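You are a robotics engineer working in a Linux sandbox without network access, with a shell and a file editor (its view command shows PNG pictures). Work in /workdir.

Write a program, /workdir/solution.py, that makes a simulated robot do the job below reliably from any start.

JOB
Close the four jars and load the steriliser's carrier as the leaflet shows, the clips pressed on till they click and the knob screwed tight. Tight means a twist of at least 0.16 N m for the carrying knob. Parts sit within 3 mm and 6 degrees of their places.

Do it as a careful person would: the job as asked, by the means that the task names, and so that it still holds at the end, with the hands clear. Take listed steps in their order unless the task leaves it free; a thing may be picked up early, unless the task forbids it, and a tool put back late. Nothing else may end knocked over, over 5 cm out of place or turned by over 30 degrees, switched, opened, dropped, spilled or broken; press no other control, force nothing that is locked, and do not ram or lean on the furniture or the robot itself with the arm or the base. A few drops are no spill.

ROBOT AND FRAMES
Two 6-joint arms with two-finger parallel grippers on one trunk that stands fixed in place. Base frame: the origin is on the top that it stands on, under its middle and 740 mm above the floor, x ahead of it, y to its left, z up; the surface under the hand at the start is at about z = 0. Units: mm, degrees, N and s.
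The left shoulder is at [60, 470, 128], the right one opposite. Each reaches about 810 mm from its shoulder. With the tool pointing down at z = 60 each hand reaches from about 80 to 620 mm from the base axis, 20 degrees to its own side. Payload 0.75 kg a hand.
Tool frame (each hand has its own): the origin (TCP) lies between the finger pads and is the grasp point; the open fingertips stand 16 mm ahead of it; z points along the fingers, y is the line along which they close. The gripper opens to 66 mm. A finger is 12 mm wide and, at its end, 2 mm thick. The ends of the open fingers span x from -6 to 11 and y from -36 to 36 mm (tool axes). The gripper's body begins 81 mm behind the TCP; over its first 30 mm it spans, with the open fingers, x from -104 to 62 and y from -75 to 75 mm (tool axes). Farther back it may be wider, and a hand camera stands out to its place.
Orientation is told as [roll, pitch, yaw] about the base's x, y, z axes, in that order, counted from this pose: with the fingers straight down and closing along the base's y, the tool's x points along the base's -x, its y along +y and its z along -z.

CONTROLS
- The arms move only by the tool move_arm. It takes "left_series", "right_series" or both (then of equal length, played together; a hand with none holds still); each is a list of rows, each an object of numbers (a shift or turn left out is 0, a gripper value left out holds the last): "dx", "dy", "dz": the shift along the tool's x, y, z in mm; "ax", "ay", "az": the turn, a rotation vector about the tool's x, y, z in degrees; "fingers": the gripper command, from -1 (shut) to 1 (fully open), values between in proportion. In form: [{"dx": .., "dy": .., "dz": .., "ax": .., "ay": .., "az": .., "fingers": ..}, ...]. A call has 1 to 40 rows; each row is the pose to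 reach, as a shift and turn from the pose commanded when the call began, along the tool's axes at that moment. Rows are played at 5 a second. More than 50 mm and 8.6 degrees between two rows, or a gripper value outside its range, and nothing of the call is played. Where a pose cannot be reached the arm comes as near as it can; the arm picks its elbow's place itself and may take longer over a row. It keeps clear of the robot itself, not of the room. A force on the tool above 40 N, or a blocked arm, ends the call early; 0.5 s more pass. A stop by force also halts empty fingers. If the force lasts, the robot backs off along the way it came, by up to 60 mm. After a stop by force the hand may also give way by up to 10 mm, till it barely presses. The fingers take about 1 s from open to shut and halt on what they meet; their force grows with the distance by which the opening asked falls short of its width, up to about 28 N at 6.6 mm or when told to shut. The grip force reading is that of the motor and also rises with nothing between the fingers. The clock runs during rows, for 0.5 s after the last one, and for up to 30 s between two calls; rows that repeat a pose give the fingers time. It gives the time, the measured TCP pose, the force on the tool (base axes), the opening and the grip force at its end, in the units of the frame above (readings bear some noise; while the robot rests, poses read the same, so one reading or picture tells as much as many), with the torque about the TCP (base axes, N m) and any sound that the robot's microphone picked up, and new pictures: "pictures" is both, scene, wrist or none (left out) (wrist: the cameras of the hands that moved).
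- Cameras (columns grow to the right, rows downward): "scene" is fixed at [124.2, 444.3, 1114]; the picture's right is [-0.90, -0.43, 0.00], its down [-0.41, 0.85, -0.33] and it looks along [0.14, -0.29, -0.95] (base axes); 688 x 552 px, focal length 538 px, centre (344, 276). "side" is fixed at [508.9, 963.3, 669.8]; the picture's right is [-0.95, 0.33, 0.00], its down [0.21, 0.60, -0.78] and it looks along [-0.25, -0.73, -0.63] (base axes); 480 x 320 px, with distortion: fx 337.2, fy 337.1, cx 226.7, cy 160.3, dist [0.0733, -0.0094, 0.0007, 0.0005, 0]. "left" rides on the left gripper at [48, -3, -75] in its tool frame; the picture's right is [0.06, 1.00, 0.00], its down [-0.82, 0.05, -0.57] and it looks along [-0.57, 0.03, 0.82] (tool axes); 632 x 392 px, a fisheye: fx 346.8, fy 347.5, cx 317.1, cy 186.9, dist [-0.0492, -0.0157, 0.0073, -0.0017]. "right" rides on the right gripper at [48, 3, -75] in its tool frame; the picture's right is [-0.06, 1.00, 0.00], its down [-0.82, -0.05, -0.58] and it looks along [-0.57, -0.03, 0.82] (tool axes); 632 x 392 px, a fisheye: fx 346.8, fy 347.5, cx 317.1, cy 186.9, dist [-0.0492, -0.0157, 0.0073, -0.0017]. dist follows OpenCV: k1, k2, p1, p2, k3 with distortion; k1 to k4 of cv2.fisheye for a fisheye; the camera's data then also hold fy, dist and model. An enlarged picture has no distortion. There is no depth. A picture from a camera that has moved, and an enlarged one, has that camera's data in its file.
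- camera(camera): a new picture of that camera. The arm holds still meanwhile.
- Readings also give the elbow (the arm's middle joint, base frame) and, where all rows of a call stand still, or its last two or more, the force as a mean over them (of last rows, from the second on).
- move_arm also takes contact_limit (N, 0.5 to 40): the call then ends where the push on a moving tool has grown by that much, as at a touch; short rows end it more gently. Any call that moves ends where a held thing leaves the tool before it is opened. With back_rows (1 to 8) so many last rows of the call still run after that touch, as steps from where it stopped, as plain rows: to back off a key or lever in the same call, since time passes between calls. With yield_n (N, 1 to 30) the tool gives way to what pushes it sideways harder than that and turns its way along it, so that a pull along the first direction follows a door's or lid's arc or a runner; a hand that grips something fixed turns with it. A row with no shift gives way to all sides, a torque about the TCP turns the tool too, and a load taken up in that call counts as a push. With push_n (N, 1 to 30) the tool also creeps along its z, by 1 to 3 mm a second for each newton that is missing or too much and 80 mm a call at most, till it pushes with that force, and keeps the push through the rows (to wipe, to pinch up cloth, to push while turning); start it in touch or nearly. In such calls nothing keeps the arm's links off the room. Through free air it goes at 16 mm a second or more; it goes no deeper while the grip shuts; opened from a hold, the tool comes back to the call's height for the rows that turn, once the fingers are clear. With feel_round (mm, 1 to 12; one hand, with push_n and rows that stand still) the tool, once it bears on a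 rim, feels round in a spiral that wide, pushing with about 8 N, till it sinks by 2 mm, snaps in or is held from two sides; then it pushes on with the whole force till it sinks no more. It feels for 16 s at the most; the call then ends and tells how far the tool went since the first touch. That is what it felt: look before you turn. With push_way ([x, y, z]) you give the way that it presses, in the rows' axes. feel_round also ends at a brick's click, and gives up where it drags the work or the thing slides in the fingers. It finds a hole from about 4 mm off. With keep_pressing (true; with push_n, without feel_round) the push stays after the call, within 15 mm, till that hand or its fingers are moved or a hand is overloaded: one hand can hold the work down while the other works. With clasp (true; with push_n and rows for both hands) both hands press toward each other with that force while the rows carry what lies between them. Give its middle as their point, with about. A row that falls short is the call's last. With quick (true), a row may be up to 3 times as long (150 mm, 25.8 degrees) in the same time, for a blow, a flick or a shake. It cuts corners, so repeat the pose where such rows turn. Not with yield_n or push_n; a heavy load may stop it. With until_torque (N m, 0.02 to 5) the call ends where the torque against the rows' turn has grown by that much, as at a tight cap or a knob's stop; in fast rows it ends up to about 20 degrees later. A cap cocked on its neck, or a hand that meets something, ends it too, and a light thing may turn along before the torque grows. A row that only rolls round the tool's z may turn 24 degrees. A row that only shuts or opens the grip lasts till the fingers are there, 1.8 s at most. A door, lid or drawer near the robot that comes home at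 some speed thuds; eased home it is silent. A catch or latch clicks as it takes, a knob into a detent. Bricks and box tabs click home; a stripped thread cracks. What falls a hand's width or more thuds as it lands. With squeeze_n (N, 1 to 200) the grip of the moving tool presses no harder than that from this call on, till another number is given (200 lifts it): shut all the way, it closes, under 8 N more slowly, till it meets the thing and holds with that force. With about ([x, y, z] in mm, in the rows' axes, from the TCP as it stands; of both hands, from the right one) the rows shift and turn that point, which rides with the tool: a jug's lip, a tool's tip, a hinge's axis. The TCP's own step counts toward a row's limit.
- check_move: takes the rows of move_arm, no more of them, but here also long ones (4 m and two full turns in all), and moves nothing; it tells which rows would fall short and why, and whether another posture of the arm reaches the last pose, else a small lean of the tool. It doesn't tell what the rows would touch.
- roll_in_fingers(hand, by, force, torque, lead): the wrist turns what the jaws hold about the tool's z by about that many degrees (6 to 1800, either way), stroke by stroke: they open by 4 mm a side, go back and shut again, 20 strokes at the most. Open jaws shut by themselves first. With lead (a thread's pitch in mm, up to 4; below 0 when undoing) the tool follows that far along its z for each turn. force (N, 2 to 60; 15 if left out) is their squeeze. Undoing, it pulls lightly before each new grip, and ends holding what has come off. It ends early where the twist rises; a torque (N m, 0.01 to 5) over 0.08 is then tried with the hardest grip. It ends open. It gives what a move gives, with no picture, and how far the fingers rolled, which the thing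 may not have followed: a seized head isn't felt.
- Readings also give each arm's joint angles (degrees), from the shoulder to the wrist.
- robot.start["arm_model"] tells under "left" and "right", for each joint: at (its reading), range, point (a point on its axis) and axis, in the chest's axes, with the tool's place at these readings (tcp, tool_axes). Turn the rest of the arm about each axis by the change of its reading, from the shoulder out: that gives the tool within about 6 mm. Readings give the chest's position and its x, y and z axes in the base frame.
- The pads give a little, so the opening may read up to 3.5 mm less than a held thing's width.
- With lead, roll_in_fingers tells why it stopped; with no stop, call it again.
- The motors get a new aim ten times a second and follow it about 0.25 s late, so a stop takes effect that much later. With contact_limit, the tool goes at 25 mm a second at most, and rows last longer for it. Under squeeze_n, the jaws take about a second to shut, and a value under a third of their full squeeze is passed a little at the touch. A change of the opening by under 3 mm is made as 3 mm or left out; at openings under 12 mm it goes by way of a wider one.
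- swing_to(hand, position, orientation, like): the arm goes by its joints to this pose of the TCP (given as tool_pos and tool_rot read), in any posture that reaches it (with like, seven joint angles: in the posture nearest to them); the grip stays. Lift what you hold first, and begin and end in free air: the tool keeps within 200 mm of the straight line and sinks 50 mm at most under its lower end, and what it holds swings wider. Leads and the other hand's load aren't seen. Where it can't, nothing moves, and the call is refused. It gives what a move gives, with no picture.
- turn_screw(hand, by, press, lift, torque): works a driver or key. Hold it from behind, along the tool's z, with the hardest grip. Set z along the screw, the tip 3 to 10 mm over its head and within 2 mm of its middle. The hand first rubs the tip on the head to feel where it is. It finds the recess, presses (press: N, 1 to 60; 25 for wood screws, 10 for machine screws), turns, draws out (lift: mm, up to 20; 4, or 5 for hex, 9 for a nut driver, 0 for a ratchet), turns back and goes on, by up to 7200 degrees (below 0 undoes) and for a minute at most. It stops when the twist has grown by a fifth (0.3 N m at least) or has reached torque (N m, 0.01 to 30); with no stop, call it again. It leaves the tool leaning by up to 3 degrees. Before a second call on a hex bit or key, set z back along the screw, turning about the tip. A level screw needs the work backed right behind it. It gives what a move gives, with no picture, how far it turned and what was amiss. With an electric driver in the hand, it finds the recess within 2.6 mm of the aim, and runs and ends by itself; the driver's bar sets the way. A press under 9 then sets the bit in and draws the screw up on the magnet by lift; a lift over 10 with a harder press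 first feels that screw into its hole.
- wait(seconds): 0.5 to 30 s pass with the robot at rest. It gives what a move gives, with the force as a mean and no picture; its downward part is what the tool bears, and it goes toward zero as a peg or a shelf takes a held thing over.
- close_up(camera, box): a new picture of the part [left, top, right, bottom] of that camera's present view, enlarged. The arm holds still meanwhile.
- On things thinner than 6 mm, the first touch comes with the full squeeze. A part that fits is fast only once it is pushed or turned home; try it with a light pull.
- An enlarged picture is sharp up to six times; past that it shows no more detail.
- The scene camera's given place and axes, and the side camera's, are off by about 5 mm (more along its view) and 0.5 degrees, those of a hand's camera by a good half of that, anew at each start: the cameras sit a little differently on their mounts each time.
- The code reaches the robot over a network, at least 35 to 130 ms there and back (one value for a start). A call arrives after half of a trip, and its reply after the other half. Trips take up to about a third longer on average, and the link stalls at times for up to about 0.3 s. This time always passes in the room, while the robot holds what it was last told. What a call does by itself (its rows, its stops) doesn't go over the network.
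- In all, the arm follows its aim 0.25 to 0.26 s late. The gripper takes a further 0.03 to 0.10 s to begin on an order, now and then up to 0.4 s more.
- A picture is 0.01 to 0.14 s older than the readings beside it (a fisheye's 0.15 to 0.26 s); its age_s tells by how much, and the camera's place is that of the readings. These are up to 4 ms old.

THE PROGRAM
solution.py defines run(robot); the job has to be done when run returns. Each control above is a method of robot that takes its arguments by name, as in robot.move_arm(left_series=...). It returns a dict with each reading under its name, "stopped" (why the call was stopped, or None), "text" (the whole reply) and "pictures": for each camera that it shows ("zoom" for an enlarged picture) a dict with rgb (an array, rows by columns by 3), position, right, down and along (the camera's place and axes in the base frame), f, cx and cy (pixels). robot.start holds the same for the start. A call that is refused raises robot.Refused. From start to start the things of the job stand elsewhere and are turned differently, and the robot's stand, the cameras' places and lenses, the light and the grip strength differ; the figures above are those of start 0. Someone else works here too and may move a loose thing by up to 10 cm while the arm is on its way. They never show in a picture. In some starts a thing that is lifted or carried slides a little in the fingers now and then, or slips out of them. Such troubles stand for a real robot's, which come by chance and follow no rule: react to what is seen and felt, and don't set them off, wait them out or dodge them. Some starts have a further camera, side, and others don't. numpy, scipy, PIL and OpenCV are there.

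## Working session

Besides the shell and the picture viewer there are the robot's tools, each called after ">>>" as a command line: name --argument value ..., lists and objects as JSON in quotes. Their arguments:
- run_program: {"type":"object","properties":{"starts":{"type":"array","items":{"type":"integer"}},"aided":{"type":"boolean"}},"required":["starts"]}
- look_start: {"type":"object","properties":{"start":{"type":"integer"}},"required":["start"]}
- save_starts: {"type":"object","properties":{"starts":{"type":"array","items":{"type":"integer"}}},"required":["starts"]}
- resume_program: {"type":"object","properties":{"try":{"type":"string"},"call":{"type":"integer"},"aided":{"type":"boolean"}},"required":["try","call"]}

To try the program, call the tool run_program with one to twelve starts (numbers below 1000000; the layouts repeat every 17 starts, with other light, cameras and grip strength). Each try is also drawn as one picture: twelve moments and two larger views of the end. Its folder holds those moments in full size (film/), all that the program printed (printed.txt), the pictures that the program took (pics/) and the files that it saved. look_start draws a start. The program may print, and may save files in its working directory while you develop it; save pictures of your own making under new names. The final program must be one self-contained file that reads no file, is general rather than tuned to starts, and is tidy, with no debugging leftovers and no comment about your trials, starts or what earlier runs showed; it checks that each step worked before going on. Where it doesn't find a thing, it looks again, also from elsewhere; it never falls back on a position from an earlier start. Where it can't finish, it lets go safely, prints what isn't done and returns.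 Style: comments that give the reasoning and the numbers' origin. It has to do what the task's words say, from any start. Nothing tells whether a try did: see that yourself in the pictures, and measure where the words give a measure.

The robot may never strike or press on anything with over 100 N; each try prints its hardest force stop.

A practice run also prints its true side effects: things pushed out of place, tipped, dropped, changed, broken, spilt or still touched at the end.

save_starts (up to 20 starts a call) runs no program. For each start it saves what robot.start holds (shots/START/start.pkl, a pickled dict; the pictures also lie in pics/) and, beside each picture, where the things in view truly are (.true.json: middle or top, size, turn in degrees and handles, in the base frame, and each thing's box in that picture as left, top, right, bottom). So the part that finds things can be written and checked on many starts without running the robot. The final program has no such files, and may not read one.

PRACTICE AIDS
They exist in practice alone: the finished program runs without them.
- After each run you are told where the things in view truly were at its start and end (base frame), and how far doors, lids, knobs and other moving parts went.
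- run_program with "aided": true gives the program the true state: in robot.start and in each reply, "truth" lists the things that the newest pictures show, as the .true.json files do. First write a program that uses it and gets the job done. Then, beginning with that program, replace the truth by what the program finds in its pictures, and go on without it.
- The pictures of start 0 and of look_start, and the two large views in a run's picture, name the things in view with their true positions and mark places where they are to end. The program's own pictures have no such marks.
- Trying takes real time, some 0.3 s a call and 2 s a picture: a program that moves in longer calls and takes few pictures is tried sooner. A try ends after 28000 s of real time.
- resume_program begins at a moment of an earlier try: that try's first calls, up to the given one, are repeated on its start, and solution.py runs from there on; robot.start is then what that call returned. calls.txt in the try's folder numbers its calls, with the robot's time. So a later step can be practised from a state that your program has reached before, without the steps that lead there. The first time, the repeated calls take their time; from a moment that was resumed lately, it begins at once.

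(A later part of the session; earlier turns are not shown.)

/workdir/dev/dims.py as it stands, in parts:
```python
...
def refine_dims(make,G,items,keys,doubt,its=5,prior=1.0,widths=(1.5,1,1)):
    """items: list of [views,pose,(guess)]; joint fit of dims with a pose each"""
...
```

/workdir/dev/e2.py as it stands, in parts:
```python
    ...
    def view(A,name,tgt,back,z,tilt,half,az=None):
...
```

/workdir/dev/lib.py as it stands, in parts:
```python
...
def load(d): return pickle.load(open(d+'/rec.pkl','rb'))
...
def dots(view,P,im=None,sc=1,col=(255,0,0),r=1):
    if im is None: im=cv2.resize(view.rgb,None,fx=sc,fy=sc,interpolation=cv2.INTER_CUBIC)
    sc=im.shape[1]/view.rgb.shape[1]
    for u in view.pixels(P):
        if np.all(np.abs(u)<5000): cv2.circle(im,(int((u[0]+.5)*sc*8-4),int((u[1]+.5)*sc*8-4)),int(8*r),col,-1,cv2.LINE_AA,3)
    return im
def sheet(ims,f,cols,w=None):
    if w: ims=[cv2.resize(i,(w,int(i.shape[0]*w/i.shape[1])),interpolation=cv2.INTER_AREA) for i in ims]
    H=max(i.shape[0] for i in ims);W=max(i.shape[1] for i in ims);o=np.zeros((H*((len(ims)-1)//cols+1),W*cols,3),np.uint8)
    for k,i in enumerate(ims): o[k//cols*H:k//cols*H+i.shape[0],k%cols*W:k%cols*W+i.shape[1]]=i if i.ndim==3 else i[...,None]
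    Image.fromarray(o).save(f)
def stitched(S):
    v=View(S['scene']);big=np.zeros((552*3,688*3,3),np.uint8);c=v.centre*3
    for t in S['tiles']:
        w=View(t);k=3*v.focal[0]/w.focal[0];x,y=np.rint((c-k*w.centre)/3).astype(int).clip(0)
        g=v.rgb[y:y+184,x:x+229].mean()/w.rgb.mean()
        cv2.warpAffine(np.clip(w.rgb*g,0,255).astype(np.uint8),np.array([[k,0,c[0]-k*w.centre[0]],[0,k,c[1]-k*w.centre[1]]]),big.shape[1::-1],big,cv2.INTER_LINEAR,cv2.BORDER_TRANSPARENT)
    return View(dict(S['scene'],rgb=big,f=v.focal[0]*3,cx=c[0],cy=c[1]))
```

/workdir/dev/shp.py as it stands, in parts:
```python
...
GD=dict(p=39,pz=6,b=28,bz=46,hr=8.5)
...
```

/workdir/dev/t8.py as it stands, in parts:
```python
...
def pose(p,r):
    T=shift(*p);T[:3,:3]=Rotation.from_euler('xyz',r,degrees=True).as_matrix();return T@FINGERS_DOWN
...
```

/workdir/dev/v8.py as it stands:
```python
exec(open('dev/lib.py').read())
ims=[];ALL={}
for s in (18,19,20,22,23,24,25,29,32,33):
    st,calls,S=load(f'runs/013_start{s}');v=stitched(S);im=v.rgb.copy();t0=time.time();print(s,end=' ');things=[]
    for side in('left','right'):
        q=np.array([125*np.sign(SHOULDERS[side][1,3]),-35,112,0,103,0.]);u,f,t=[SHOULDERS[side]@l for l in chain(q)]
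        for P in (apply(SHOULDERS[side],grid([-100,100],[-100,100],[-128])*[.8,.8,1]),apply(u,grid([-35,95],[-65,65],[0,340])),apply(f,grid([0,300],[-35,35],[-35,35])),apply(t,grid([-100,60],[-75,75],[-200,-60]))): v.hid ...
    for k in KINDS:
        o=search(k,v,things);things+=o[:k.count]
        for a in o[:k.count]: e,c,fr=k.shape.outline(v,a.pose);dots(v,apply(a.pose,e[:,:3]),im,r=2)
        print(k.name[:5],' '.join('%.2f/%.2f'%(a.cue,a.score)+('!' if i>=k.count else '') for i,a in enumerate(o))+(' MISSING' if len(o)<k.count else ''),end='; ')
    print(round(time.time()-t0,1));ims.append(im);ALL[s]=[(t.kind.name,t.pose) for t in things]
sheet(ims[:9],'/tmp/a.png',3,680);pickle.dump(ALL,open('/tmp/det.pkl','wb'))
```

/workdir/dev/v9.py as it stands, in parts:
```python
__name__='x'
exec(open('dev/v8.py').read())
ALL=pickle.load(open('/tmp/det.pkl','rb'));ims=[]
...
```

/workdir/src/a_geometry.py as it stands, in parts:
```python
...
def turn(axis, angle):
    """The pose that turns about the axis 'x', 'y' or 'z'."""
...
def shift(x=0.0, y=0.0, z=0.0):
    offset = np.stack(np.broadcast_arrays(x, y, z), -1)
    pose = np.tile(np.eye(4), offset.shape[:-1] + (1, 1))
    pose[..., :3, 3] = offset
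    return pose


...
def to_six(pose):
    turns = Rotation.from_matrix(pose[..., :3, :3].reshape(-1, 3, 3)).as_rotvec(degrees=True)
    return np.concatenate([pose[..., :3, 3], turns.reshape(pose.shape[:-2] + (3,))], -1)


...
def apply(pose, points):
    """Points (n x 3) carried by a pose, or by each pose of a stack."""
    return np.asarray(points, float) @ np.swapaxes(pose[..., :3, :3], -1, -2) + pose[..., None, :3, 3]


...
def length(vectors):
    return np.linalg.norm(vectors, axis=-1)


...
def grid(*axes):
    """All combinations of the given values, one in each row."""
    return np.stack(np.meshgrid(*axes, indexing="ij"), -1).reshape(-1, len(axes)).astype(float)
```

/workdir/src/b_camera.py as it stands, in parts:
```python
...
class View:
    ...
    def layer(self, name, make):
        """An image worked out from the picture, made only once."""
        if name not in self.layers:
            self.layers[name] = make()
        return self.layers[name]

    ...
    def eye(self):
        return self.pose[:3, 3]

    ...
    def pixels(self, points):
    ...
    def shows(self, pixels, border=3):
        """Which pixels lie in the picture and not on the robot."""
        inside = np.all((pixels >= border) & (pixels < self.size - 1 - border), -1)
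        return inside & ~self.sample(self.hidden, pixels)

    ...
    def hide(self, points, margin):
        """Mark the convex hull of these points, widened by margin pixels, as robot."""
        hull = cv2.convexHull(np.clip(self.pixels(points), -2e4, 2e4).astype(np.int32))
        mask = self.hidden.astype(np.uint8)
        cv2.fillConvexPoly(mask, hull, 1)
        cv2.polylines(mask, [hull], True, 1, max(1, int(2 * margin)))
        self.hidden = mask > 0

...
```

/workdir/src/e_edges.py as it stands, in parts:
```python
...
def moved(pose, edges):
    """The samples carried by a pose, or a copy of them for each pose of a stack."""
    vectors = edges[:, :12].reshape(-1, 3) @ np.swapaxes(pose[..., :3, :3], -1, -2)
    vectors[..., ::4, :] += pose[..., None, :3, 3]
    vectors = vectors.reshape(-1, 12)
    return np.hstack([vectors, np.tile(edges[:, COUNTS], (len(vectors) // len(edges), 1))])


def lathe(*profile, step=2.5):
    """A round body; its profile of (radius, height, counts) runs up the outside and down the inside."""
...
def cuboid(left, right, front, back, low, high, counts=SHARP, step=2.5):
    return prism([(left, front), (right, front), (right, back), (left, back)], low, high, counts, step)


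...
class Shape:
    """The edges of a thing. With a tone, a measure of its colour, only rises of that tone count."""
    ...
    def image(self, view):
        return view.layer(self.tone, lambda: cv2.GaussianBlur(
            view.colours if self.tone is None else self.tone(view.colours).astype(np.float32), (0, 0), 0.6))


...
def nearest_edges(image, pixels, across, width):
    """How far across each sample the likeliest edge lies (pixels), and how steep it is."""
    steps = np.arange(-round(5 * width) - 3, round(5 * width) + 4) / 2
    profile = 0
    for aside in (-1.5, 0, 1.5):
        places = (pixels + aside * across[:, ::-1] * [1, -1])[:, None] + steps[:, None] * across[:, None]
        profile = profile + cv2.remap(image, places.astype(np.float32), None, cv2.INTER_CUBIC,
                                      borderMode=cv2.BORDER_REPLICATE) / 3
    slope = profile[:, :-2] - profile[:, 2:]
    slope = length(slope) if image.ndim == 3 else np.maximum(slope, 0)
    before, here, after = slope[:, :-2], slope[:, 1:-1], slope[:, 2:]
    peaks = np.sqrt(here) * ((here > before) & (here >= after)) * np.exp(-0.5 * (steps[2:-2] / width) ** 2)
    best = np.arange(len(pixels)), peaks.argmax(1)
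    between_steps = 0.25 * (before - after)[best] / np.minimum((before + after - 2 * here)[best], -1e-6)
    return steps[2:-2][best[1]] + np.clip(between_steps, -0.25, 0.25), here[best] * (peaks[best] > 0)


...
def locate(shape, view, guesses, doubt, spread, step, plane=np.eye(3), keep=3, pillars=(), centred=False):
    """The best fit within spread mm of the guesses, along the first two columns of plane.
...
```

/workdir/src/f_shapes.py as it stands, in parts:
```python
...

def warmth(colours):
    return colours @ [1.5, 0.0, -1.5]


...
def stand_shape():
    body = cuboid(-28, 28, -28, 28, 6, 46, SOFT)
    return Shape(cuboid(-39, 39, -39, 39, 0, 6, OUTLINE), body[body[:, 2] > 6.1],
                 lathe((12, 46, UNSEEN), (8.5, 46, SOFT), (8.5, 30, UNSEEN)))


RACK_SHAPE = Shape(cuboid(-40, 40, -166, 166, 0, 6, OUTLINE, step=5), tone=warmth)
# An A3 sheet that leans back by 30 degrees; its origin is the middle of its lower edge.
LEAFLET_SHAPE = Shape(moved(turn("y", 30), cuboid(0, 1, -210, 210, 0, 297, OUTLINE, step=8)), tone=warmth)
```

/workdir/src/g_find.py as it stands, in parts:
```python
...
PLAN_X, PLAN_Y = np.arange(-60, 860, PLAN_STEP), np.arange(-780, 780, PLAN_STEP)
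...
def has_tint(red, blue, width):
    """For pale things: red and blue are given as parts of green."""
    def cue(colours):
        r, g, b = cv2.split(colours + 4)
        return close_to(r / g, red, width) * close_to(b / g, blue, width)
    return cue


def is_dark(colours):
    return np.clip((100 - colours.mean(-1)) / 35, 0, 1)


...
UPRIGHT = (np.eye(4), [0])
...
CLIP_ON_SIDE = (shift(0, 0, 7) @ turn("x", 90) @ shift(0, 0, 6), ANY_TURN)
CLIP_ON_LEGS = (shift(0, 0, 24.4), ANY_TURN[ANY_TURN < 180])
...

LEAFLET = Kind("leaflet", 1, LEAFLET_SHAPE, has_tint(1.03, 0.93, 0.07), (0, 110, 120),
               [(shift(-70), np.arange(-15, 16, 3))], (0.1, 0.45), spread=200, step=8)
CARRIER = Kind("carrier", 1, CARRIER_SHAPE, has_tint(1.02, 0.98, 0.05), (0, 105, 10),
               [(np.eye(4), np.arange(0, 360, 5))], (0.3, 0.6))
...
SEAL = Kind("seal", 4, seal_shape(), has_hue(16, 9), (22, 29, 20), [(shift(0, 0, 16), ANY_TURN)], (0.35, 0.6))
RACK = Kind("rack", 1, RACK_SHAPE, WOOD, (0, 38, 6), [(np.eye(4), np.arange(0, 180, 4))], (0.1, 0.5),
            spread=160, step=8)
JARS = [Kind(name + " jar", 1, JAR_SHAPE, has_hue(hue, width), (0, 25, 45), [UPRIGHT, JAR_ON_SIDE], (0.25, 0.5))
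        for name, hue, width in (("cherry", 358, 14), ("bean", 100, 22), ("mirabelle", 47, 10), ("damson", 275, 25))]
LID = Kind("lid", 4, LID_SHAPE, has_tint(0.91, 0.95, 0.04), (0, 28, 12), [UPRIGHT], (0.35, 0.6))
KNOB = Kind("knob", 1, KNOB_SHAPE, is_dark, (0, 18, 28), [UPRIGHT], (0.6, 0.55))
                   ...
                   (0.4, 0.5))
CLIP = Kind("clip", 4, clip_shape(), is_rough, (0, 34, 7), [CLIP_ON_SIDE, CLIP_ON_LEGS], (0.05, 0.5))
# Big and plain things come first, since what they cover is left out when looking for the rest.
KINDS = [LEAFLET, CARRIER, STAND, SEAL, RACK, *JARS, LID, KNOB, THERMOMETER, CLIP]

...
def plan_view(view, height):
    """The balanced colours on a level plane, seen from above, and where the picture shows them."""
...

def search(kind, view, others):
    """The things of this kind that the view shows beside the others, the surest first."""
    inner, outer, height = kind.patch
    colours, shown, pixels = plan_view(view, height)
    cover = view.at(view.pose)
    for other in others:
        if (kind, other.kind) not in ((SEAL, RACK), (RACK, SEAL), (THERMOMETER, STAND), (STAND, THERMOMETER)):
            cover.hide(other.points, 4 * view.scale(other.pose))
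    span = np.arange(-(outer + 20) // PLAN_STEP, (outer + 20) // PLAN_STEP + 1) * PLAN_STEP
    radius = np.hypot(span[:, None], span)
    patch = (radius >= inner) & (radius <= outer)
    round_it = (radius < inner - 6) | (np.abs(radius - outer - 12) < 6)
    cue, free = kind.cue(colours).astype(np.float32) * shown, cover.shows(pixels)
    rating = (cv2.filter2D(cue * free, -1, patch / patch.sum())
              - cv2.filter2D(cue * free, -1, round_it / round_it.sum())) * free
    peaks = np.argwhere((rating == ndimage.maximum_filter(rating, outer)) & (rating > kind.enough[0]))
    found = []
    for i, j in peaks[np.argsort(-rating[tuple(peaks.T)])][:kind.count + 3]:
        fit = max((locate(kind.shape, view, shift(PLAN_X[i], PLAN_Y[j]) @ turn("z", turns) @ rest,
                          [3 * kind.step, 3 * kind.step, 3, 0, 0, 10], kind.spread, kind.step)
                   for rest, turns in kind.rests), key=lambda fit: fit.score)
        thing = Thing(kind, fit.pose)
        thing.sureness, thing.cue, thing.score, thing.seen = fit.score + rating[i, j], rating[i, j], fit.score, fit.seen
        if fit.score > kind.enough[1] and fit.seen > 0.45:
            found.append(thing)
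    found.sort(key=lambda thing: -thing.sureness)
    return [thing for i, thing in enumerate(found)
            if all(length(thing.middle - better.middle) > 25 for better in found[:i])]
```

View /tmp/a.png

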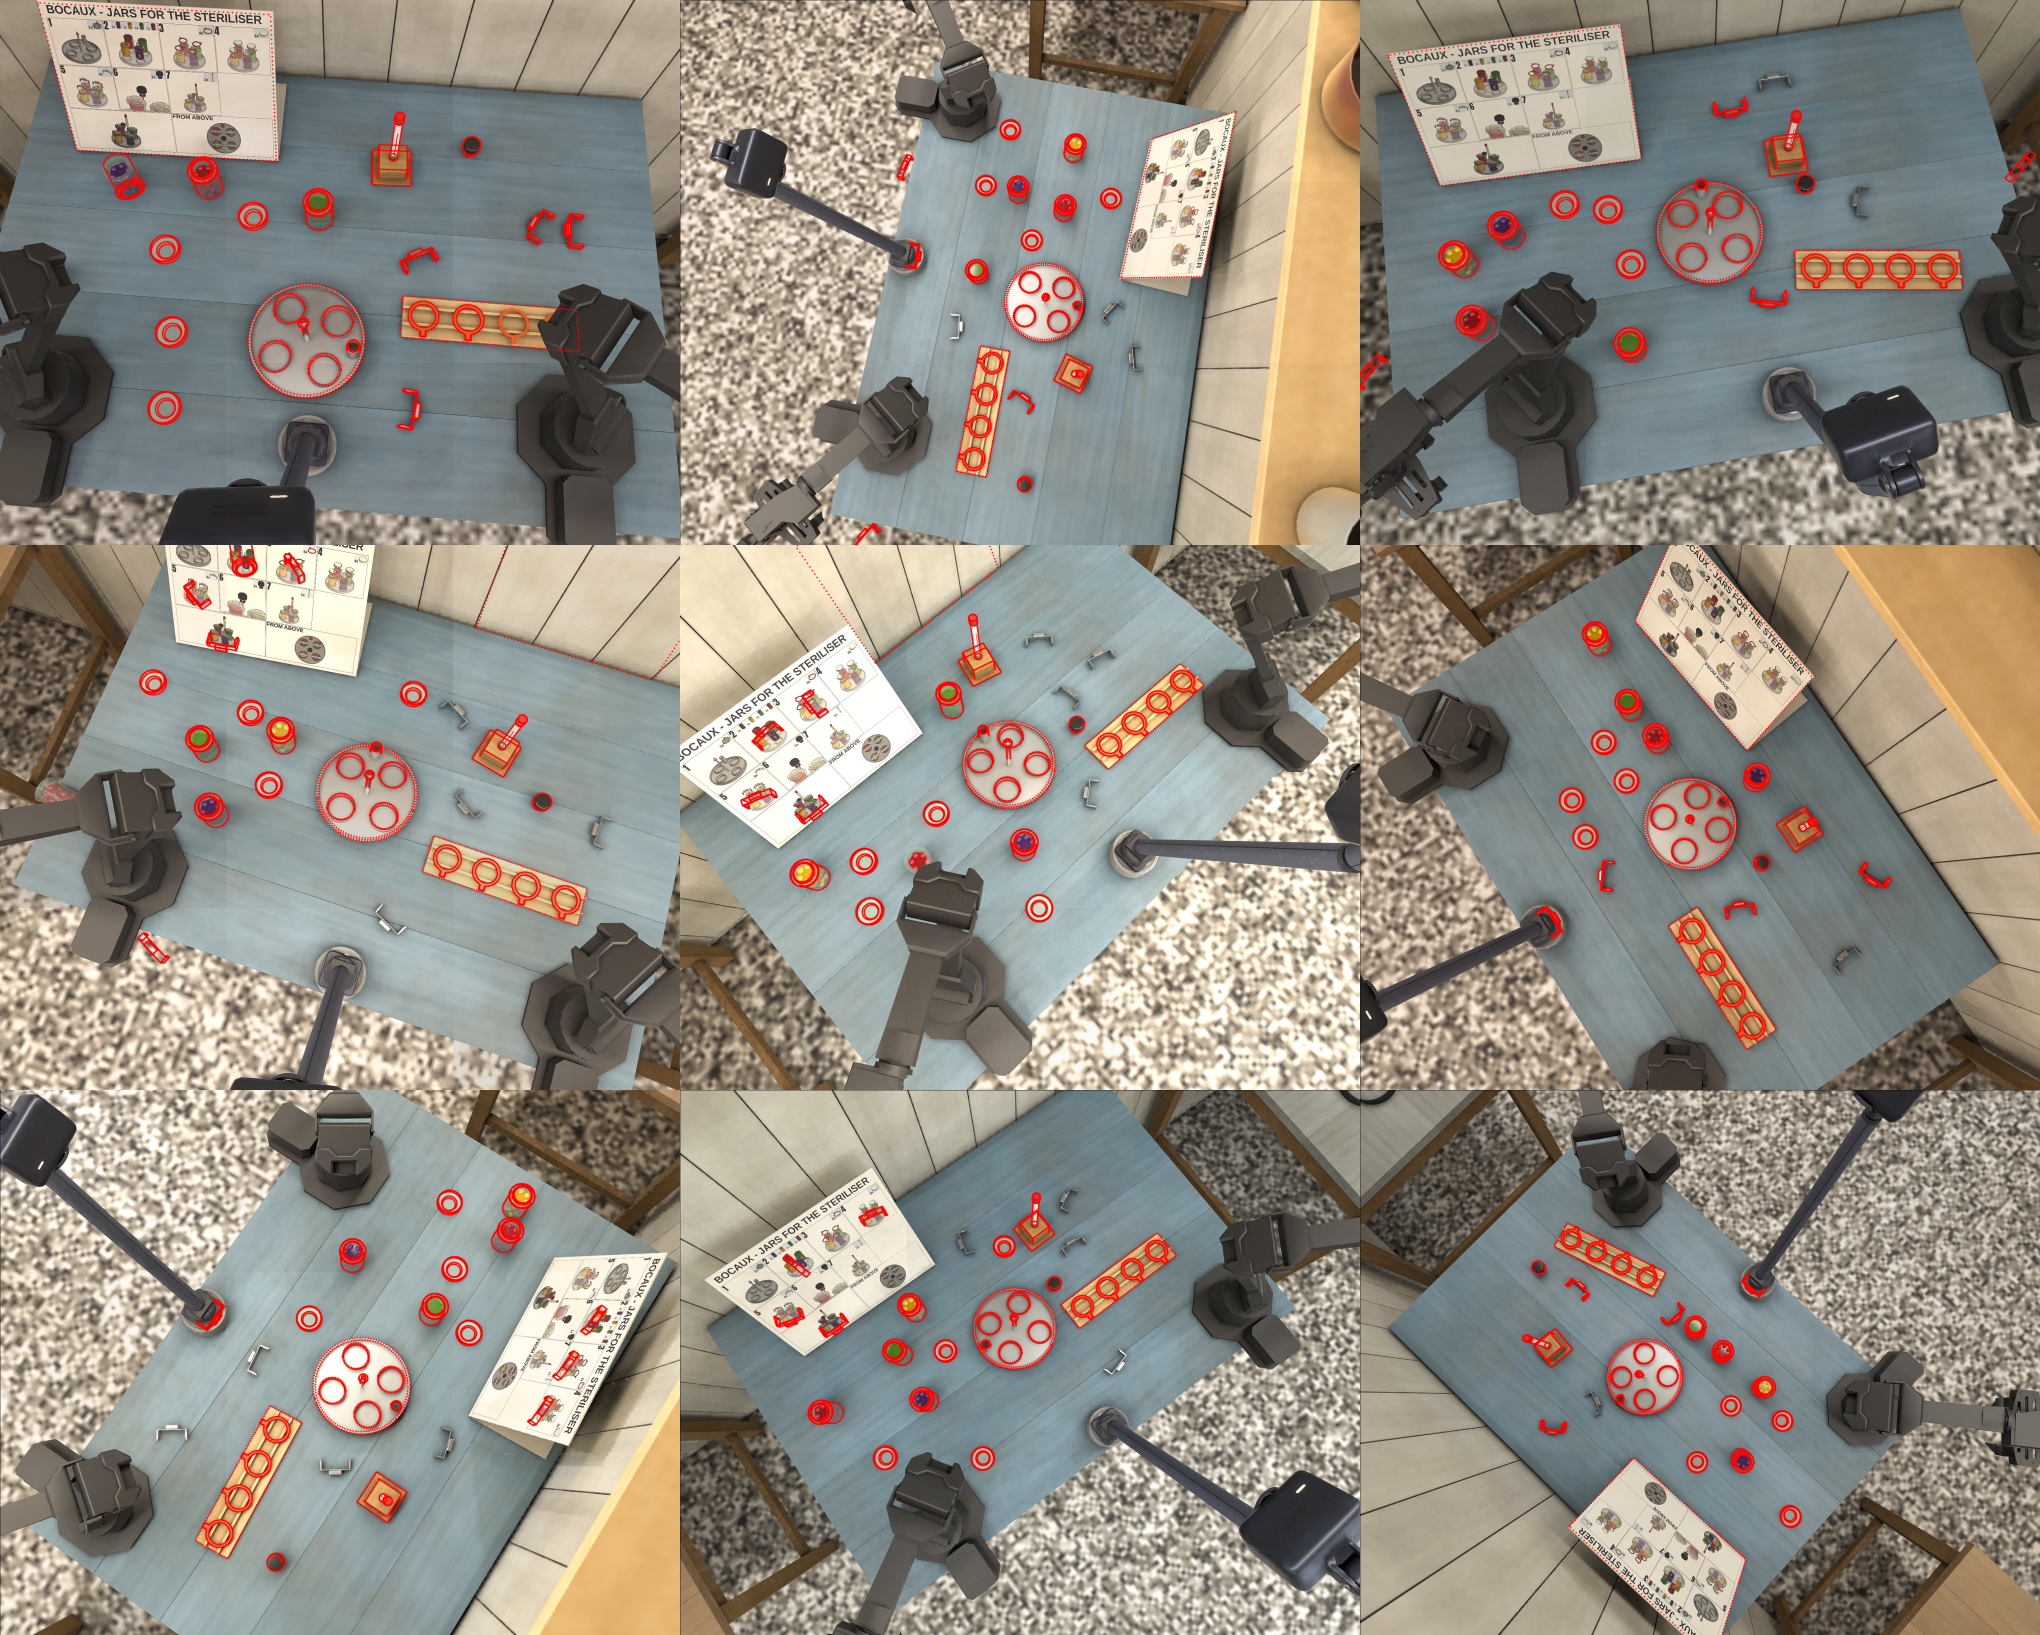

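```bash
cd /workdir; python3 - <<'E'
s=open('src/e_edges.py').read()
a=s.index("    profile = 0\n");b=s.index("    before, here, after")
s=s[:a]+'''    aside = np.array([-1.5, 0, 1.5])[:, None, None, None] * (across[:, None, ::-1] * [1, -1])
    places = (pixels[:, None] + steps[:, None] * across[:, None] + aside).astype(np.float32)
    strips = [cv2.remap(image, strip, None, cv2.INTER_CUBIC, borderMode=cv2.BORDER_REPLICATE) for strip in places]
    profile = sum(strips) / 3
    slope, lengthwise = profile[:, :-2] - profile[:, 2:], (strips[2] - strips[0])[:, 1:-1] / 3
    slope, lengthwise = ((length(slope), length(lengthwise)) if image.ndim == 3
                         else (np.maximum(slope, 0), np.abs(lengthwise)))
    slope = np.sqrt(np.maximum(slope ** 2 - (2 * lengthwise) ** 2, 0))     # drops edges over 27 degrees askew
'''+s[b:]
open('src/e_edges.py','w').write(s)
s=open('src/g_find.py').read()
s=s.replace("has_tint(1.03, 0.93, 0.07), (0, 110, 120),","has_tint(1.05, 0.92, 0.08), (0, 210, 60),").replace("(0.1, 0.45), spread=200, step=8)","(0.1, 0.4), spread=112, step=8)")
s=s.replace("(0, 38, 6), [(np.eye(4), np.arange(0, 180, 4))], (0.1, 0.5),\n            spread=160, step=8)","(0, 170, 6), [(np.eye(4), np.arange(0, 180, 4))], (0.06, 0.5),\n            spread=96, step=8)")
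s=s.replace('''def search(kind''','''def bare_table(view):
    """Where the plan shows nothing but table, and the whole outline of the table in it."""
    def make():
        colours, shown, _ = plan_view(view, 0)
        bare = shown & (has_tint(0.887, 1.042, 0.04)(colours) > 0.3) & (colours[..., 1] > 80)
        wide = cv2.morphologyEx(bare.astype(np.uint8), cv2.MORPH_OPEN, np.ones((13, 13)))
        outline = np.zeros_like(wide)
        if wide.any():
            cv2.fillConvexPoly(outline, cv2.convexHull(cv2.findNonZero(wide)), 1)
        return bare, cv2.dilate(outline, np.ones((21, 21))) > 0
    return view.layer("table", make)


def search(kind''')
s=s.replace("cover.shows(pixels)\n","cover.shows(pixels) & bare_table(view)[1]\n")
s=s.replace('''        fit = max((locate(kind.shape, view, shift(PLAN_X[i], PLAN_Y[j]) @ turn("z", turns) @ rest,
                          [3 * kind.step, 3 * kind.step, 3, 0, 0, 10], kind.spread, kind.step)
                   for rest, turns in kind.rests), key=lambda fit: fit.score)
''','''        fits = [locate(kind.shape, view, shift(PLAN_X[i], PLAN_Y[j]) @ turn("z", turns) @ rest,
                       [3 * kind.step, 3 * kind.step, 3, 0, 0, 10], kind.spread, kind.step)
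                for rest, turns in kind.rests]
        fit = max(fits, key=lambda fit: fit.score + 0.08 * (fit is fits[0]))
''')
s=s.replace("fit.score + rating[i, j]","fit.score + 0.3 * rating[i, j]").replace("[:kind.count + 3]","[:2 * kind.count + 1]")
open('src/g_find.py','w').write(s)
s=open('dev/v8.py').read()
s=s.replace("    for k in KINDS","    v.hide(grid([-50,50],[-50,50],[0,60]),2);v.hide(grid([-25,25],[-25,25],[0,800]),2)\n    for k in KINDS")
open('dev/v8.py','w').write(s)
E
python3 dev/v8.py
```

```text
18 leafl 0.41/0.45; carri  MISSING; stand 0.74/0.64; seal 0.76/0.91 0.77/0.89 MISSING; rack 0.17/0.96; cherr 0.57/0.71; bean  0.66/0.71; mirab  MISSING; damso  MISSING; lid 0.44/0.87 0.44/0.85 0.35/0.88 0.35/0.86; knob 0.92/0.82; therm 0.99/0.88; clip 0.46/0.76 0.38/0.67 0.41/0.56 0.37/0.53; 7.9
19 leafl 0.34/0.52; carri 0.91/0.88; stand 0.80/0.77; seal 0.78/0.95 0.78/0.94 0.78/0.94 0.78/0.91; rack 0.24/0.91; cherr 0.71/0.66; bean  0.50/0.67; mirab 0.78/0.63; damso 0.43/0.69; lid 0.68/0.82 0.68/0.79 0.75/0.75 0.70/0.72; knob 0.89/0.73; therm 0.85/0.69; clip 0.44/0.75 0.38/0.72 0.36/0.70 0.34/0.65; 8.2
20 leafl 0.38/0.52; carri 0.58/0.88; stand 0.80/0.72; seal 0.78/0.85 0.48/0.87 0.80/0.75 MISSING; rack 0.20/0.66; cherr 0.53/0.61; bean  0.71/0.67; mirab 0.74/0.62; damso 0.38/0.58; lid 0.42/0.74 0.43/0.72 0.37/0.71 MISSING; knob 0.94/0.87; therm 0.96/0.82; clip 0.42/0.57 0.37/0.57 0.39/0.54 0.35/0.54; 8.1
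22 leafl 0.20/0.65 0.29/0.46!; carri 0.82/0.72; stand 0.74/0.67; seal 0.75/0.91 0.71/0.91 0.66/0.89 0.66/0.89; rack 0.16/0.91; cherr  MISSING; bean  0.68/0.68; mirab 0.72/0.67; damso 0.48/0.74; lid 0.72/0.86 0.69/0.86 0.64/0.87 0.59/0.80; knob 0.95/0.85; therm 0.97/0.79 0.69/0.58!; clip 0.42/0.77 0.62/0.54 0.58/0.50 MISSING; 8.4
23 leafl 0.14/0.68 0.23/0.54!; carri 0.70/0.90; stand 0.76/0.75; seal 0.69/0.89 0.72/0.86 0.78/0.85 0.70/0.87; rack 0.22/0.89; cherr  MISSING; bean  0.60/0.72; mirab 0.71/0.71; damso 0.48/0.75; lid 0.52/0.85 0.55/0.82 0.47/0.82 0.63/0.76; knob 0.93/0.80; therm 0.97/0.87; clip 0.40/0.62 0.69/0.52 0.58/0.55 0.56/0.50 0.42/0.51!; 8.5
24 leafl 0.37/0.66; carri 0.73/0.78; stand 0.76/0.75; seal 0.78/0.96 0.77/0.95 0.79/0.94 0.80/0.91; rack 0.26/0.96; cherr 0.74/0.69; bean  0.71/0.69; mirab 0.74/0.67; damso 0.46/0.73; lid 0.62/0.92 0.60/0.90 0.65/0.85 0.67/0.80; knob 0.94/0.81; therm 0.91/0.82; clip 0.42/0.73 0.44/0.70 0.43/0.69 0.37/0.65; 6.8
25 leafl  MISSING; carri 0.76/0.89; stand 0.80/0.76; seal 0.76/0.93 0.80/0.92 0.78/0.92 0.78/0.91; rack 0.23/0.95; cherr 0.65/0.70; bean  0.70/0.72; mirab 0.70/0.68; damso 0.39/0.76; lid 0.80/0.90 0.88/0.85 0.86/0.85 0.86/0.82; knob 0.91/0.77; therm 0.82/0.70 0.46/0.60! 0.63/0.54!; clip 0.39/0.68 0.37/0.66 0.53/0.54 0.44/0.53 0.52/0.50! 0.52/0.50!; 8.1
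29 leafl 0.32/0.60 0.20/0.60!; carri 0.58/0.89; stand 0.84/0.65; seal 0.77/0.89 0.77/0.88 0.77/0.84 0.79/0.81; rack 0.26/0.89; cherr 0.65/0.67; bean  0.69/0.74; mirab 0.78/0.71; damso 0.47/0.68; lid 0.66/0.84 0.43/0.85 0.42/0.80 0.58/0.75; knob 0.95/0.81; therm 0.95/0.87; clip 0.43/0.69 0.34/0.70 0.39/0.68 0.31/0.60 0.32/0.50!; 7.8
32 leafl 0.37/0.71 0.22/0.47!; carri 0.85/0.90; stand 0.82/0.76; seal 0.80/0.92 0.81/0.90 0.82/0.89 0.80/0.88; rack 0.26/0.90; cherr 0.70/0.80; bean  0.50/0.73; mirab 0.77/0.75; damso 0.52/0.77; lid 0.63/0.86 0.73/0.82 0.68/0.82 0.57/0.80; knob 0.88/0.88; therm 0.98/0.87; clip 0.43/0.75 0.37/0.76 0.37/0.71 0.29/0.64; 7.8
33 leafl 0.43/0.63; carri 0.75/0.86; stand 0.75/0.76; seal 0.79/0.91 0.80/0.87 0.80/0.85 0.81/0.81; rack 0.26/0.96; cherr 0.62/0.65; bean  0.73/0.65; mirab  MISSING; damso 0.42/0.59; lid 0.61/0.77 0.67/0.72 0.61/0.73 0.65/0.70; knob 0.95/0.86; therm 0.97/0.90; clip 0.35/0.70 0.33/0.67 0.35/0.64 0.37/0.60; 7.7
```

```bash
cd /workdir; cat > dev/v9.py <<'E'
exec(open('dev/lib.py').read());exec(open('dev/shp.py').read());exec(open('dev/dims.py').read())
ALL=pickle.load(open('/tmp/det.pkl','rb'));ims=[];items=[];V={}
for s in (18,19,20,22,23,25,24,32,33):
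    v=V[s]=stitched(load(f'runs/013_start{s}')[2]);b,o=bare_table(v);c=plan_view(v,60)[0]
    if len(ims)<6: ims.append((np.dstack([LEAFLET.cue(c),b*.5,o*.6])*255).astype(np.uint8)[::-1,::-1])
    if s not in(22,23,25): items.append([[v],dict(ALL[s])['leaflet']])
sheet(ims,'/tmp/a.png',3,600)
mk=lambda G:Shape(moved(turn('y',G['a']),cuboid(0,1,-G['w'],G['w'],G['z'],G['h'],OUTLINE,step=8)),tone=warmth)
G=dict(w=211,h=299,a=30,z=1)
refine_dims(mk,G,items,['w','h','a'],[20,20,5,.3,.3,5],widths=(4,3,2),prior=5)
print([to_six(i[1]) for i in items])
refine_dims(lambda G:Shape(cuboid(-G['a'],G['a'],-G['b'],G['b'],0,G['h'],OUTLINE,step=5),tone=warmth),dict(a=40,b=166.2,h=6),[[[V[s]],dict(ALL[s])['rack']] for s in V],['a','b','h'],[20,20,5,.3,.3,5],widths=(2,1.5),its=3)
refine_dims(mk_stand,GD,[[[V[s]],dict(ALL[s])['stand']] for s in V],list(GD),[20,20,3,.3,.3,5],widths=(2,1.5),its=4)
E
python3 dev/v9.py
```

```text
{'w': 210.26, 'h': 301.64, 'a': 29.48, 'z': 1.0} 0.8
{'w': 210.26, 'h': 301.42, 'a': 29.58, 'z': 1.0} 0.857
{'w': 210.32, 'h': 301.31, 'a': 29.63, 'z': 1.0} 0.861
{'w': 210.38, 'h': 301.32, 'a': 29.63, 'z': 1.0} 0.861
{'w': 210.42, 'h': 301.34, 'a': 29.64, 'z': 1.0} 0.861
[array([559.82, 332.38,  11.12,  -0.03,   0.5 ,   0.71]), array([604.17, 259.56,  -1.21,  -0.77,   0.71,  -3.09]), array([532.86, 411.32,  -1.44,  -0.28,   0.87,  -1.52]), array([592.58, 289.99,   8.06,  -0.35,   0.94,   6.59]), array([601.72, 288.83,   8.78,  -0.26,   0.78,   1.87]), array([555.9 , 291.89,   4.72,  -0.42,   0.32,  -3.43])]
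{'a': 40.11, 'b': 165.95, 'h': 5.35} 0.935
{'a': 40.1, 'b': 165.96, 'h': 5.23} 0.948
{'a': 40.11, 'b': 165.96, 'h': 5.13} 0.949
{'p': 39.6, 'pz': 4.14, 'b': 27.91, 'bz': 43.85, 'hr': 8.02} 0.812
{'p': 39.74, 'pz': 3.38, 'b': 27.92, 'bz': 43.44, 'hr': 8.01} 0.85
{'p': 39.78, 'pz': 3.14, 'b': 27.92, 'bz': 43.32, 'hr': 8.0} 0.854
{'p': 39.78, 'pz': 3.09, 'b': 27.91, 'bz': 43.29, 'hr': 8.0} 0.855
```

View /tmp/a.png

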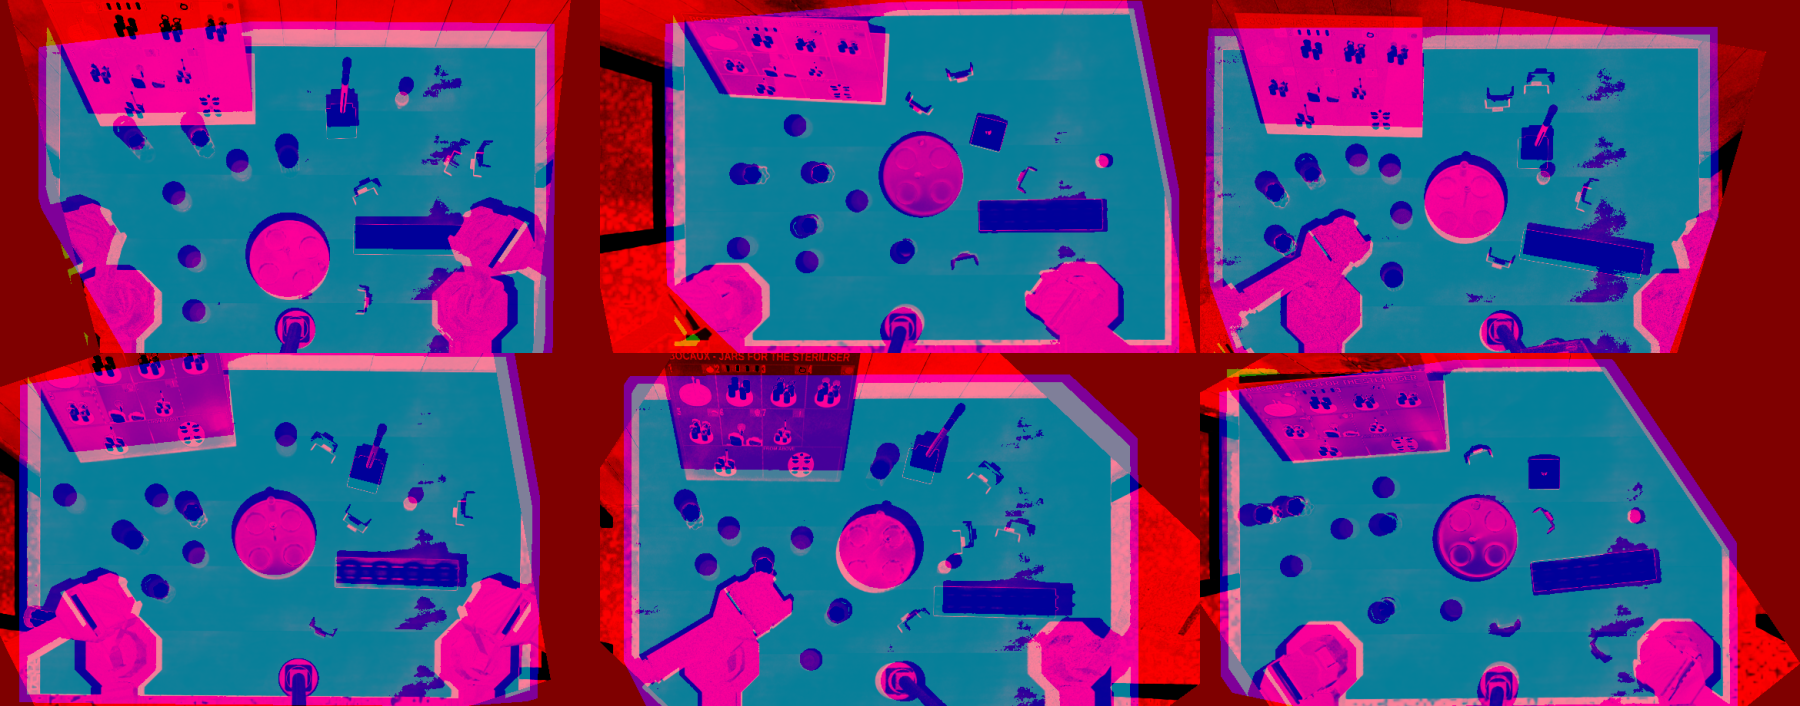

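```bash
cd /workdir; python3 - <<'E'
s=open('src/f_shapes.py').read()
s=s.replace('''    body = cuboid(-28, 28, -28, 28, 6, 46, SOFT)
    return Shape(cuboid(-39, 39, -39, 39, 0, 6, OUTLINE), body[body[:, 2] > 6.1],
                 lathe((12, 46, UNSEEN), (8.5, 46, SOFT), (8.5, 30, UNSEEN)))''','''    body = cuboid(-28, 28, -28, 28, 5, 45, SOFT)
    return Shape(cuboid(-39.8, 39.8, -39.8, 39.8, 1, 5, OUTLINE), body[body[:, 2] > 5.1],
                 lathe((12, 45, UNSEEN), (8, 45, SOFT), (8, 30, UNSEEN)))''')
s=s.replace("-166, 166, 0, 6, OUTLINE","-166, 166, 0, 5, OUTLINE")
s=s.replace('cuboid(0, 1, -210, 210, 0, 297, OUTLINE, step=8)), tone=warmth)','cuboid(0, 1, -210, 210, 0, 301, OUTLINE, step=8)), tone=brightness)')
s=s.replace('''def warmth(''','''def brightness(colours):
    return colours[..., 0]


def warmth(''')
open('src/f_shapes.py','w').write(s)
s=open('src/g_find.py').read()
s=s.replace("has_tint(1.05, 0.92, 0.08), (0, 210, 60),","is_bright, (0, 210, 60),")
s=s.replace('''def is_dark(''','''def is_bright(colours):
    return np.clip((brightness(colours) - 148) / 25, 0, 1)


def is_dark(''')
s=s.replace("KINDS = [LEAFLET, CARRIER,","KINDS = [CARRIER, LEAFLET,")
s=s.replace("[3 * kind.step, 3 * kind.step, 3, 0, 0, 10]","[3 * kind.step, 3 * kind.step, 6, 0.4, 0.4, 10]")
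s=s.replace("has_tint(0.887, 1.042, 0.04)","has_tint(0.887, 1.042, 0.05)")
s=s.replace('has_tint(0.91, 0.95, 0.04), (0, 28, 12), [UPRIGHT], (0.35, 0.6))','has_tint(0.92, 0.95, 0.04), (0, 28, 12), [UPRIGHT], (0.25, 0.6))')
s=s.replace("[CLIP_ON_SIDE, CLIP_ON_LEGS], (0.05, 0.5))","[CLIP_ON_SIDE, CLIP_ON_LEGS], (0.15, 0.48))")
open('src/g_find.py','w').write(s)
E
python3 dev/v8.py
```

```text
18 carri  MISSING; leafl 0.43/0.98; stand 0.74/0.80; seal 0.76/0.92 0.77/0.90 MISSING; rack 0.17/0.99; cherr 0.57/0.71; bean  0.66/0.73; mirab  MISSING; damso  MISSING; lid 0.52/0.88 0.53/0.85 0.43/0.88 0.44/0.86; knob 0.92/0.82; therm 0.99/0.88; clip 0.46/0.77 0.38/0.67 0.41/0.55 0.37/0.53 0.34/0.49!; 7.0
19 carri 0.91/0.90; leafl 0.39/0.99; stand 0.80/0.86; seal 0.78/0.95 0.78/0.94 0.78/0.94 0.78/0.91; rack 0.24/0.95; cherr 0.71/0.66; bean  0.50/0.67; mirab 0.78/0.64; damso 0.43/0.70; lid 0.69/0.84 0.70/0.81 0.74/0.76 0.69/0.75; knob 0.89/0.75; therm 0.85/0.76; clip 0.44/0.75 0.38/0.72 0.36/0.71 0.34/0.65; 8.1
20 carri 0.58/0.88; leafl 0.46/0.96; stand 0.80/0.78; seal 0.78/0.88 0.48/0.87 0.80/0.77 MISSING; rack 0.20/0.96; cherr 0.53/0.61; bean  0.71/0.68; mirab 0.74/0.64; damso 0.38/0.61; lid 0.51/0.76 0.52/0.72 0.45/0.72 MISSING; knob 0.94/0.88; therm 0.96/0.82; clip 0.42/0.57 0.37/0.57 0.39/0.54 0.35/0.54; 7.4
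22 carri 0.82/0.82; leafl 0.32/0.95; stand 0.74/0.80; seal 0.75/0.91 0.71/0.91 0.66/0.89 0.66/0.89; rack 0.16/0.92; cherr  MISSING; bean  0.68/0.68; mirab 0.72/0.68; damso 0.48/0.76; lid 0.75/0.86 0.71/0.86 0.68/0.87 0.72/0.81; knob 0.95/0.86; therm 0.97/0.84 0.69/0.58!; clip 0.42/0.77 0.36/0.62 0.33/0.59 MISSING; 7.4
23 carri 0.70/0.90; leafl 0.45/0.93 0.14/0.51!; stand 0.76/0.80; seal 0.69/0.91 0.72/0.89 0.78/0.87 0.70/0.88; rack 0.22/0.96; cherr  MISSING; bean  0.60/0.73; mirab 0.71/0.73; damso 0.48/0.77; lid 0.61/0.86 0.61/0.84 0.53/0.84 0.68/0.78; knob 0.93/0.81; therm 0.97/0.88; clip 0.38/0.66 0.40/0.63 0.32/0.58 0.31/0.59 0.30/0.48!; 7.3
24 carri 0.73/0.81; leafl 0.40/1.00 0.15/0.47! 0.15/0.47!; stand 0.76/0.81; seal 0.78/0.96 0.77/0.95 0.79/0.94 0.80/0.91; rack 0.26/0.96; cherr 0.74/0.70; bean  0.71/0.71; mirab 0.74/0.69; damso 0.46/0.75; lid 0.67/0.92 0.66/0.90 0.69/0.86 0.71/0.81; knob 0.94/0.81; therm 0.91/0.82; clip 0.42/0.73 0.44/0.70 0.43/0.69 0.37/0.64; 6.8
25 carri 0.76/0.91; leafl 0.37/0.97; stand 0.80/0.88; seal 0.76/0.94 0.80/0.92 0.78/0.93 0.78/0.91; rack 0.23/0.95; cherr 0.65/0.72; bean  0.70/0.73; mirab 0.70/0.69; damso 0.39/0.76; lid 0.77/0.90 0.82/0.85 0.82/0.85 0.84/0.83; knob 0.91/0.79; therm 0.82/0.73; clip 0.34/0.71 0.39/0.69 0.37/0.67 0.33/0.66; 8.2
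29 carri 0.58/0.90; leafl 0.36/0.99 0.16/0.51! 0.17/0.45!; stand 0.84/0.70; seal 0.77/0.92 0.77/0.90 0.77/0.87 0.79/0.83; rack 0.26/0.95; cherr 0.65/0.68; bean  0.69/0.75; mirab 0.78/0.71; damso 0.47/0.70; lid 0.70/0.87 0.48/0.87 0.63/0.77 0.45/0.81; knob 0.95/0.83; therm 0.95/0.88; clip 0.43/0.69 0.34/0.70 0.39/0.68 0.31/0.61 0.32/0.51!; 8.5
32 carri 0.85/0.92; leafl 0.37/1.00; stand 0.82/0.77; seal 0.80/0.92 0.81/0.90 0.82/0.90 0.80/0.89; rack 0.26/0.91; cherr 0.70/0.81; bean  0.50/0.74; mirab 0.77/0.75; damso 0.52/0.77; lid 0.64/0.86 0.73/0.83 0.70/0.82 0.58/0.81; knob 0.88/0.87; therm 0.98/0.89; clip 0.43/0.75 0.37/0.76 0.37/0.71 0.29/0.64; 7.9
33 carri 0.75/0.88; leafl 0.44/0.99 0.16/0.42!; stand 0.75/0.79; seal 0.79/0.92 0.80/0.88 0.80/0.87 0.81/0.83; rack 0.26/0.97; cherr 0.62/0.65; bean  0.73/0.65; mirab  MISSING; damso 0.42/0.61; lid 0.66/0.79 0.64/0.74 0.70/0.72 0.68/0.70; knob 0.95/0.87; therm 0.97/0.90; clip 0.35/0.70 0.33/0.67 0.35/0.64 0.37/0.60; 8.0
```

```bash
cd /workdir; cat > dev/v9.py <<'E'
exec(open('dev/lib.py').read())
for s in (18,22,24,29):
    S=load(f'runs/013_start{s}')[2];v=stitched(S);CARRIER.enough=(0.3,0.1);o=search(CARRIER,v,[]);print([(to_six(t.pose),t.score,t.seen,t.cue) for t in o],S['truth'][0]['centre'],S['truth'][0]['yaw'])
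    t=o[0]
    for a in(0,90,180,270):
        f=locate(CARRIER_SHAPE,v,[t.pose@turn('z',a+b) for b in(-2,0,2)],[6,6,8,.5,.5,5],3,.75);print('   ',a,to_six(f.pose),round(f.score,2))
    if s==18: e,c,fr=CARRIER_SHAPE.outline(v,t.pose);im=dots(v,apply(t.pose,e[:,:3]),sc=2);Image.fromarray(im[1650:2500,1400:2300]).save('/tmp/a.png')
E
python3 dev/v9.py
```

```text
[(array([190.2 ,  29.  ,   6.84,  -0.28,  -0.4 , 169.35]), np.float64(0.7528532805969018), np.float64(1.0), np.float32(0.58445615))] [189.0, 20.0, 74.0] 168.0
    0 [190.08  28.94   7.56  -0.28  -0.51 167.86] 0.91
    90 [ 190.08   28.94    7.54    0.46    0.12 -102.15] 0.81
    180 [190.07  28.94   7.56   0.36  -0.2  -12.15] 0.82
    270 [190.08  28.94   7.55   0.12  -0.43  77.85] 0.8
[(array([381.39,  65.03,  17.58,   0.11,  -0.47,   5.44]), np.float64(0.8156322328579183), np.float64(1.0), np.float32(0.8338613)), (array([709.61, 568.47,  -0.73,   0.07,  -0.06, -29.98]), np.float64(0.25324814062790263), np.float64(1.0), np.float32(0.36586353)), (array([ 77.47, 475.15,   1.11,  -0.06,   0.03,  90.73]), np.float64(0.17045740976252452), np.float64(1.0), np.float32(0.38781142))] [368.0, 65.0, 74.0] -84.0
    0 [381.24  65.02  18.33   0.15  -0.7    5.44] 0.83
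    90 [381.24  65.02  18.34  -0.43  -0.67  95.43] 0.8
    180 [ 381.22   65.01   18.41    1.05    0.23 -174.56] 0.83
    270 [381.24  65.02  18.38   0.65  -0.42 -84.56] 0.91
[(array([407.92,   8.36,   8.09,  -0.02,   0.11,  87.99]), np.float64(0.812575153460518), np.float64(1.0), np.float32(0.7420878)), (array([ 65.93, 465.38,  -0.33,   0.01,  -0.01, -94.4 ]), np.float64(0.2274022114435752), np.float64(1.0), np.float32(0.34177125))] [410.0, 13.0, 74.0] -92.0
    0 [407.83   8.24   9.37  -0.06   0.18  87.96] 0.85
    90 [407.84   8.26   9.19   0.1    0.25 177.94] 0.84
    180 [407.84   8.23   9.39  -0.21  -0.03 -92.05] 0.92
    270 [407.84   8.24   9.32  -0.15   0.07  -2.04] 0.82
[(array([344.77,  27.06,  -2.04,  -0.22,   0.02,  -0.66]), np.float64(0.8998567061981885), np.float64(1.0), np.float32(0.5836679))] [343.0, 39.0, 74.0] -1.0
    0 [344.86  26.96  -2.45  -0.35  -0.02  -0.67] 0.9
    90 [344.84  26.99  -2.33  -0.24   0.26  89.31] 0.81
    180 [344.84  26.98  -2.38  -0.     0.51 179.31] 0.81
    270 [344.82  27.    -2.27  -0.26  -0.23 -90.68] 0.81
```

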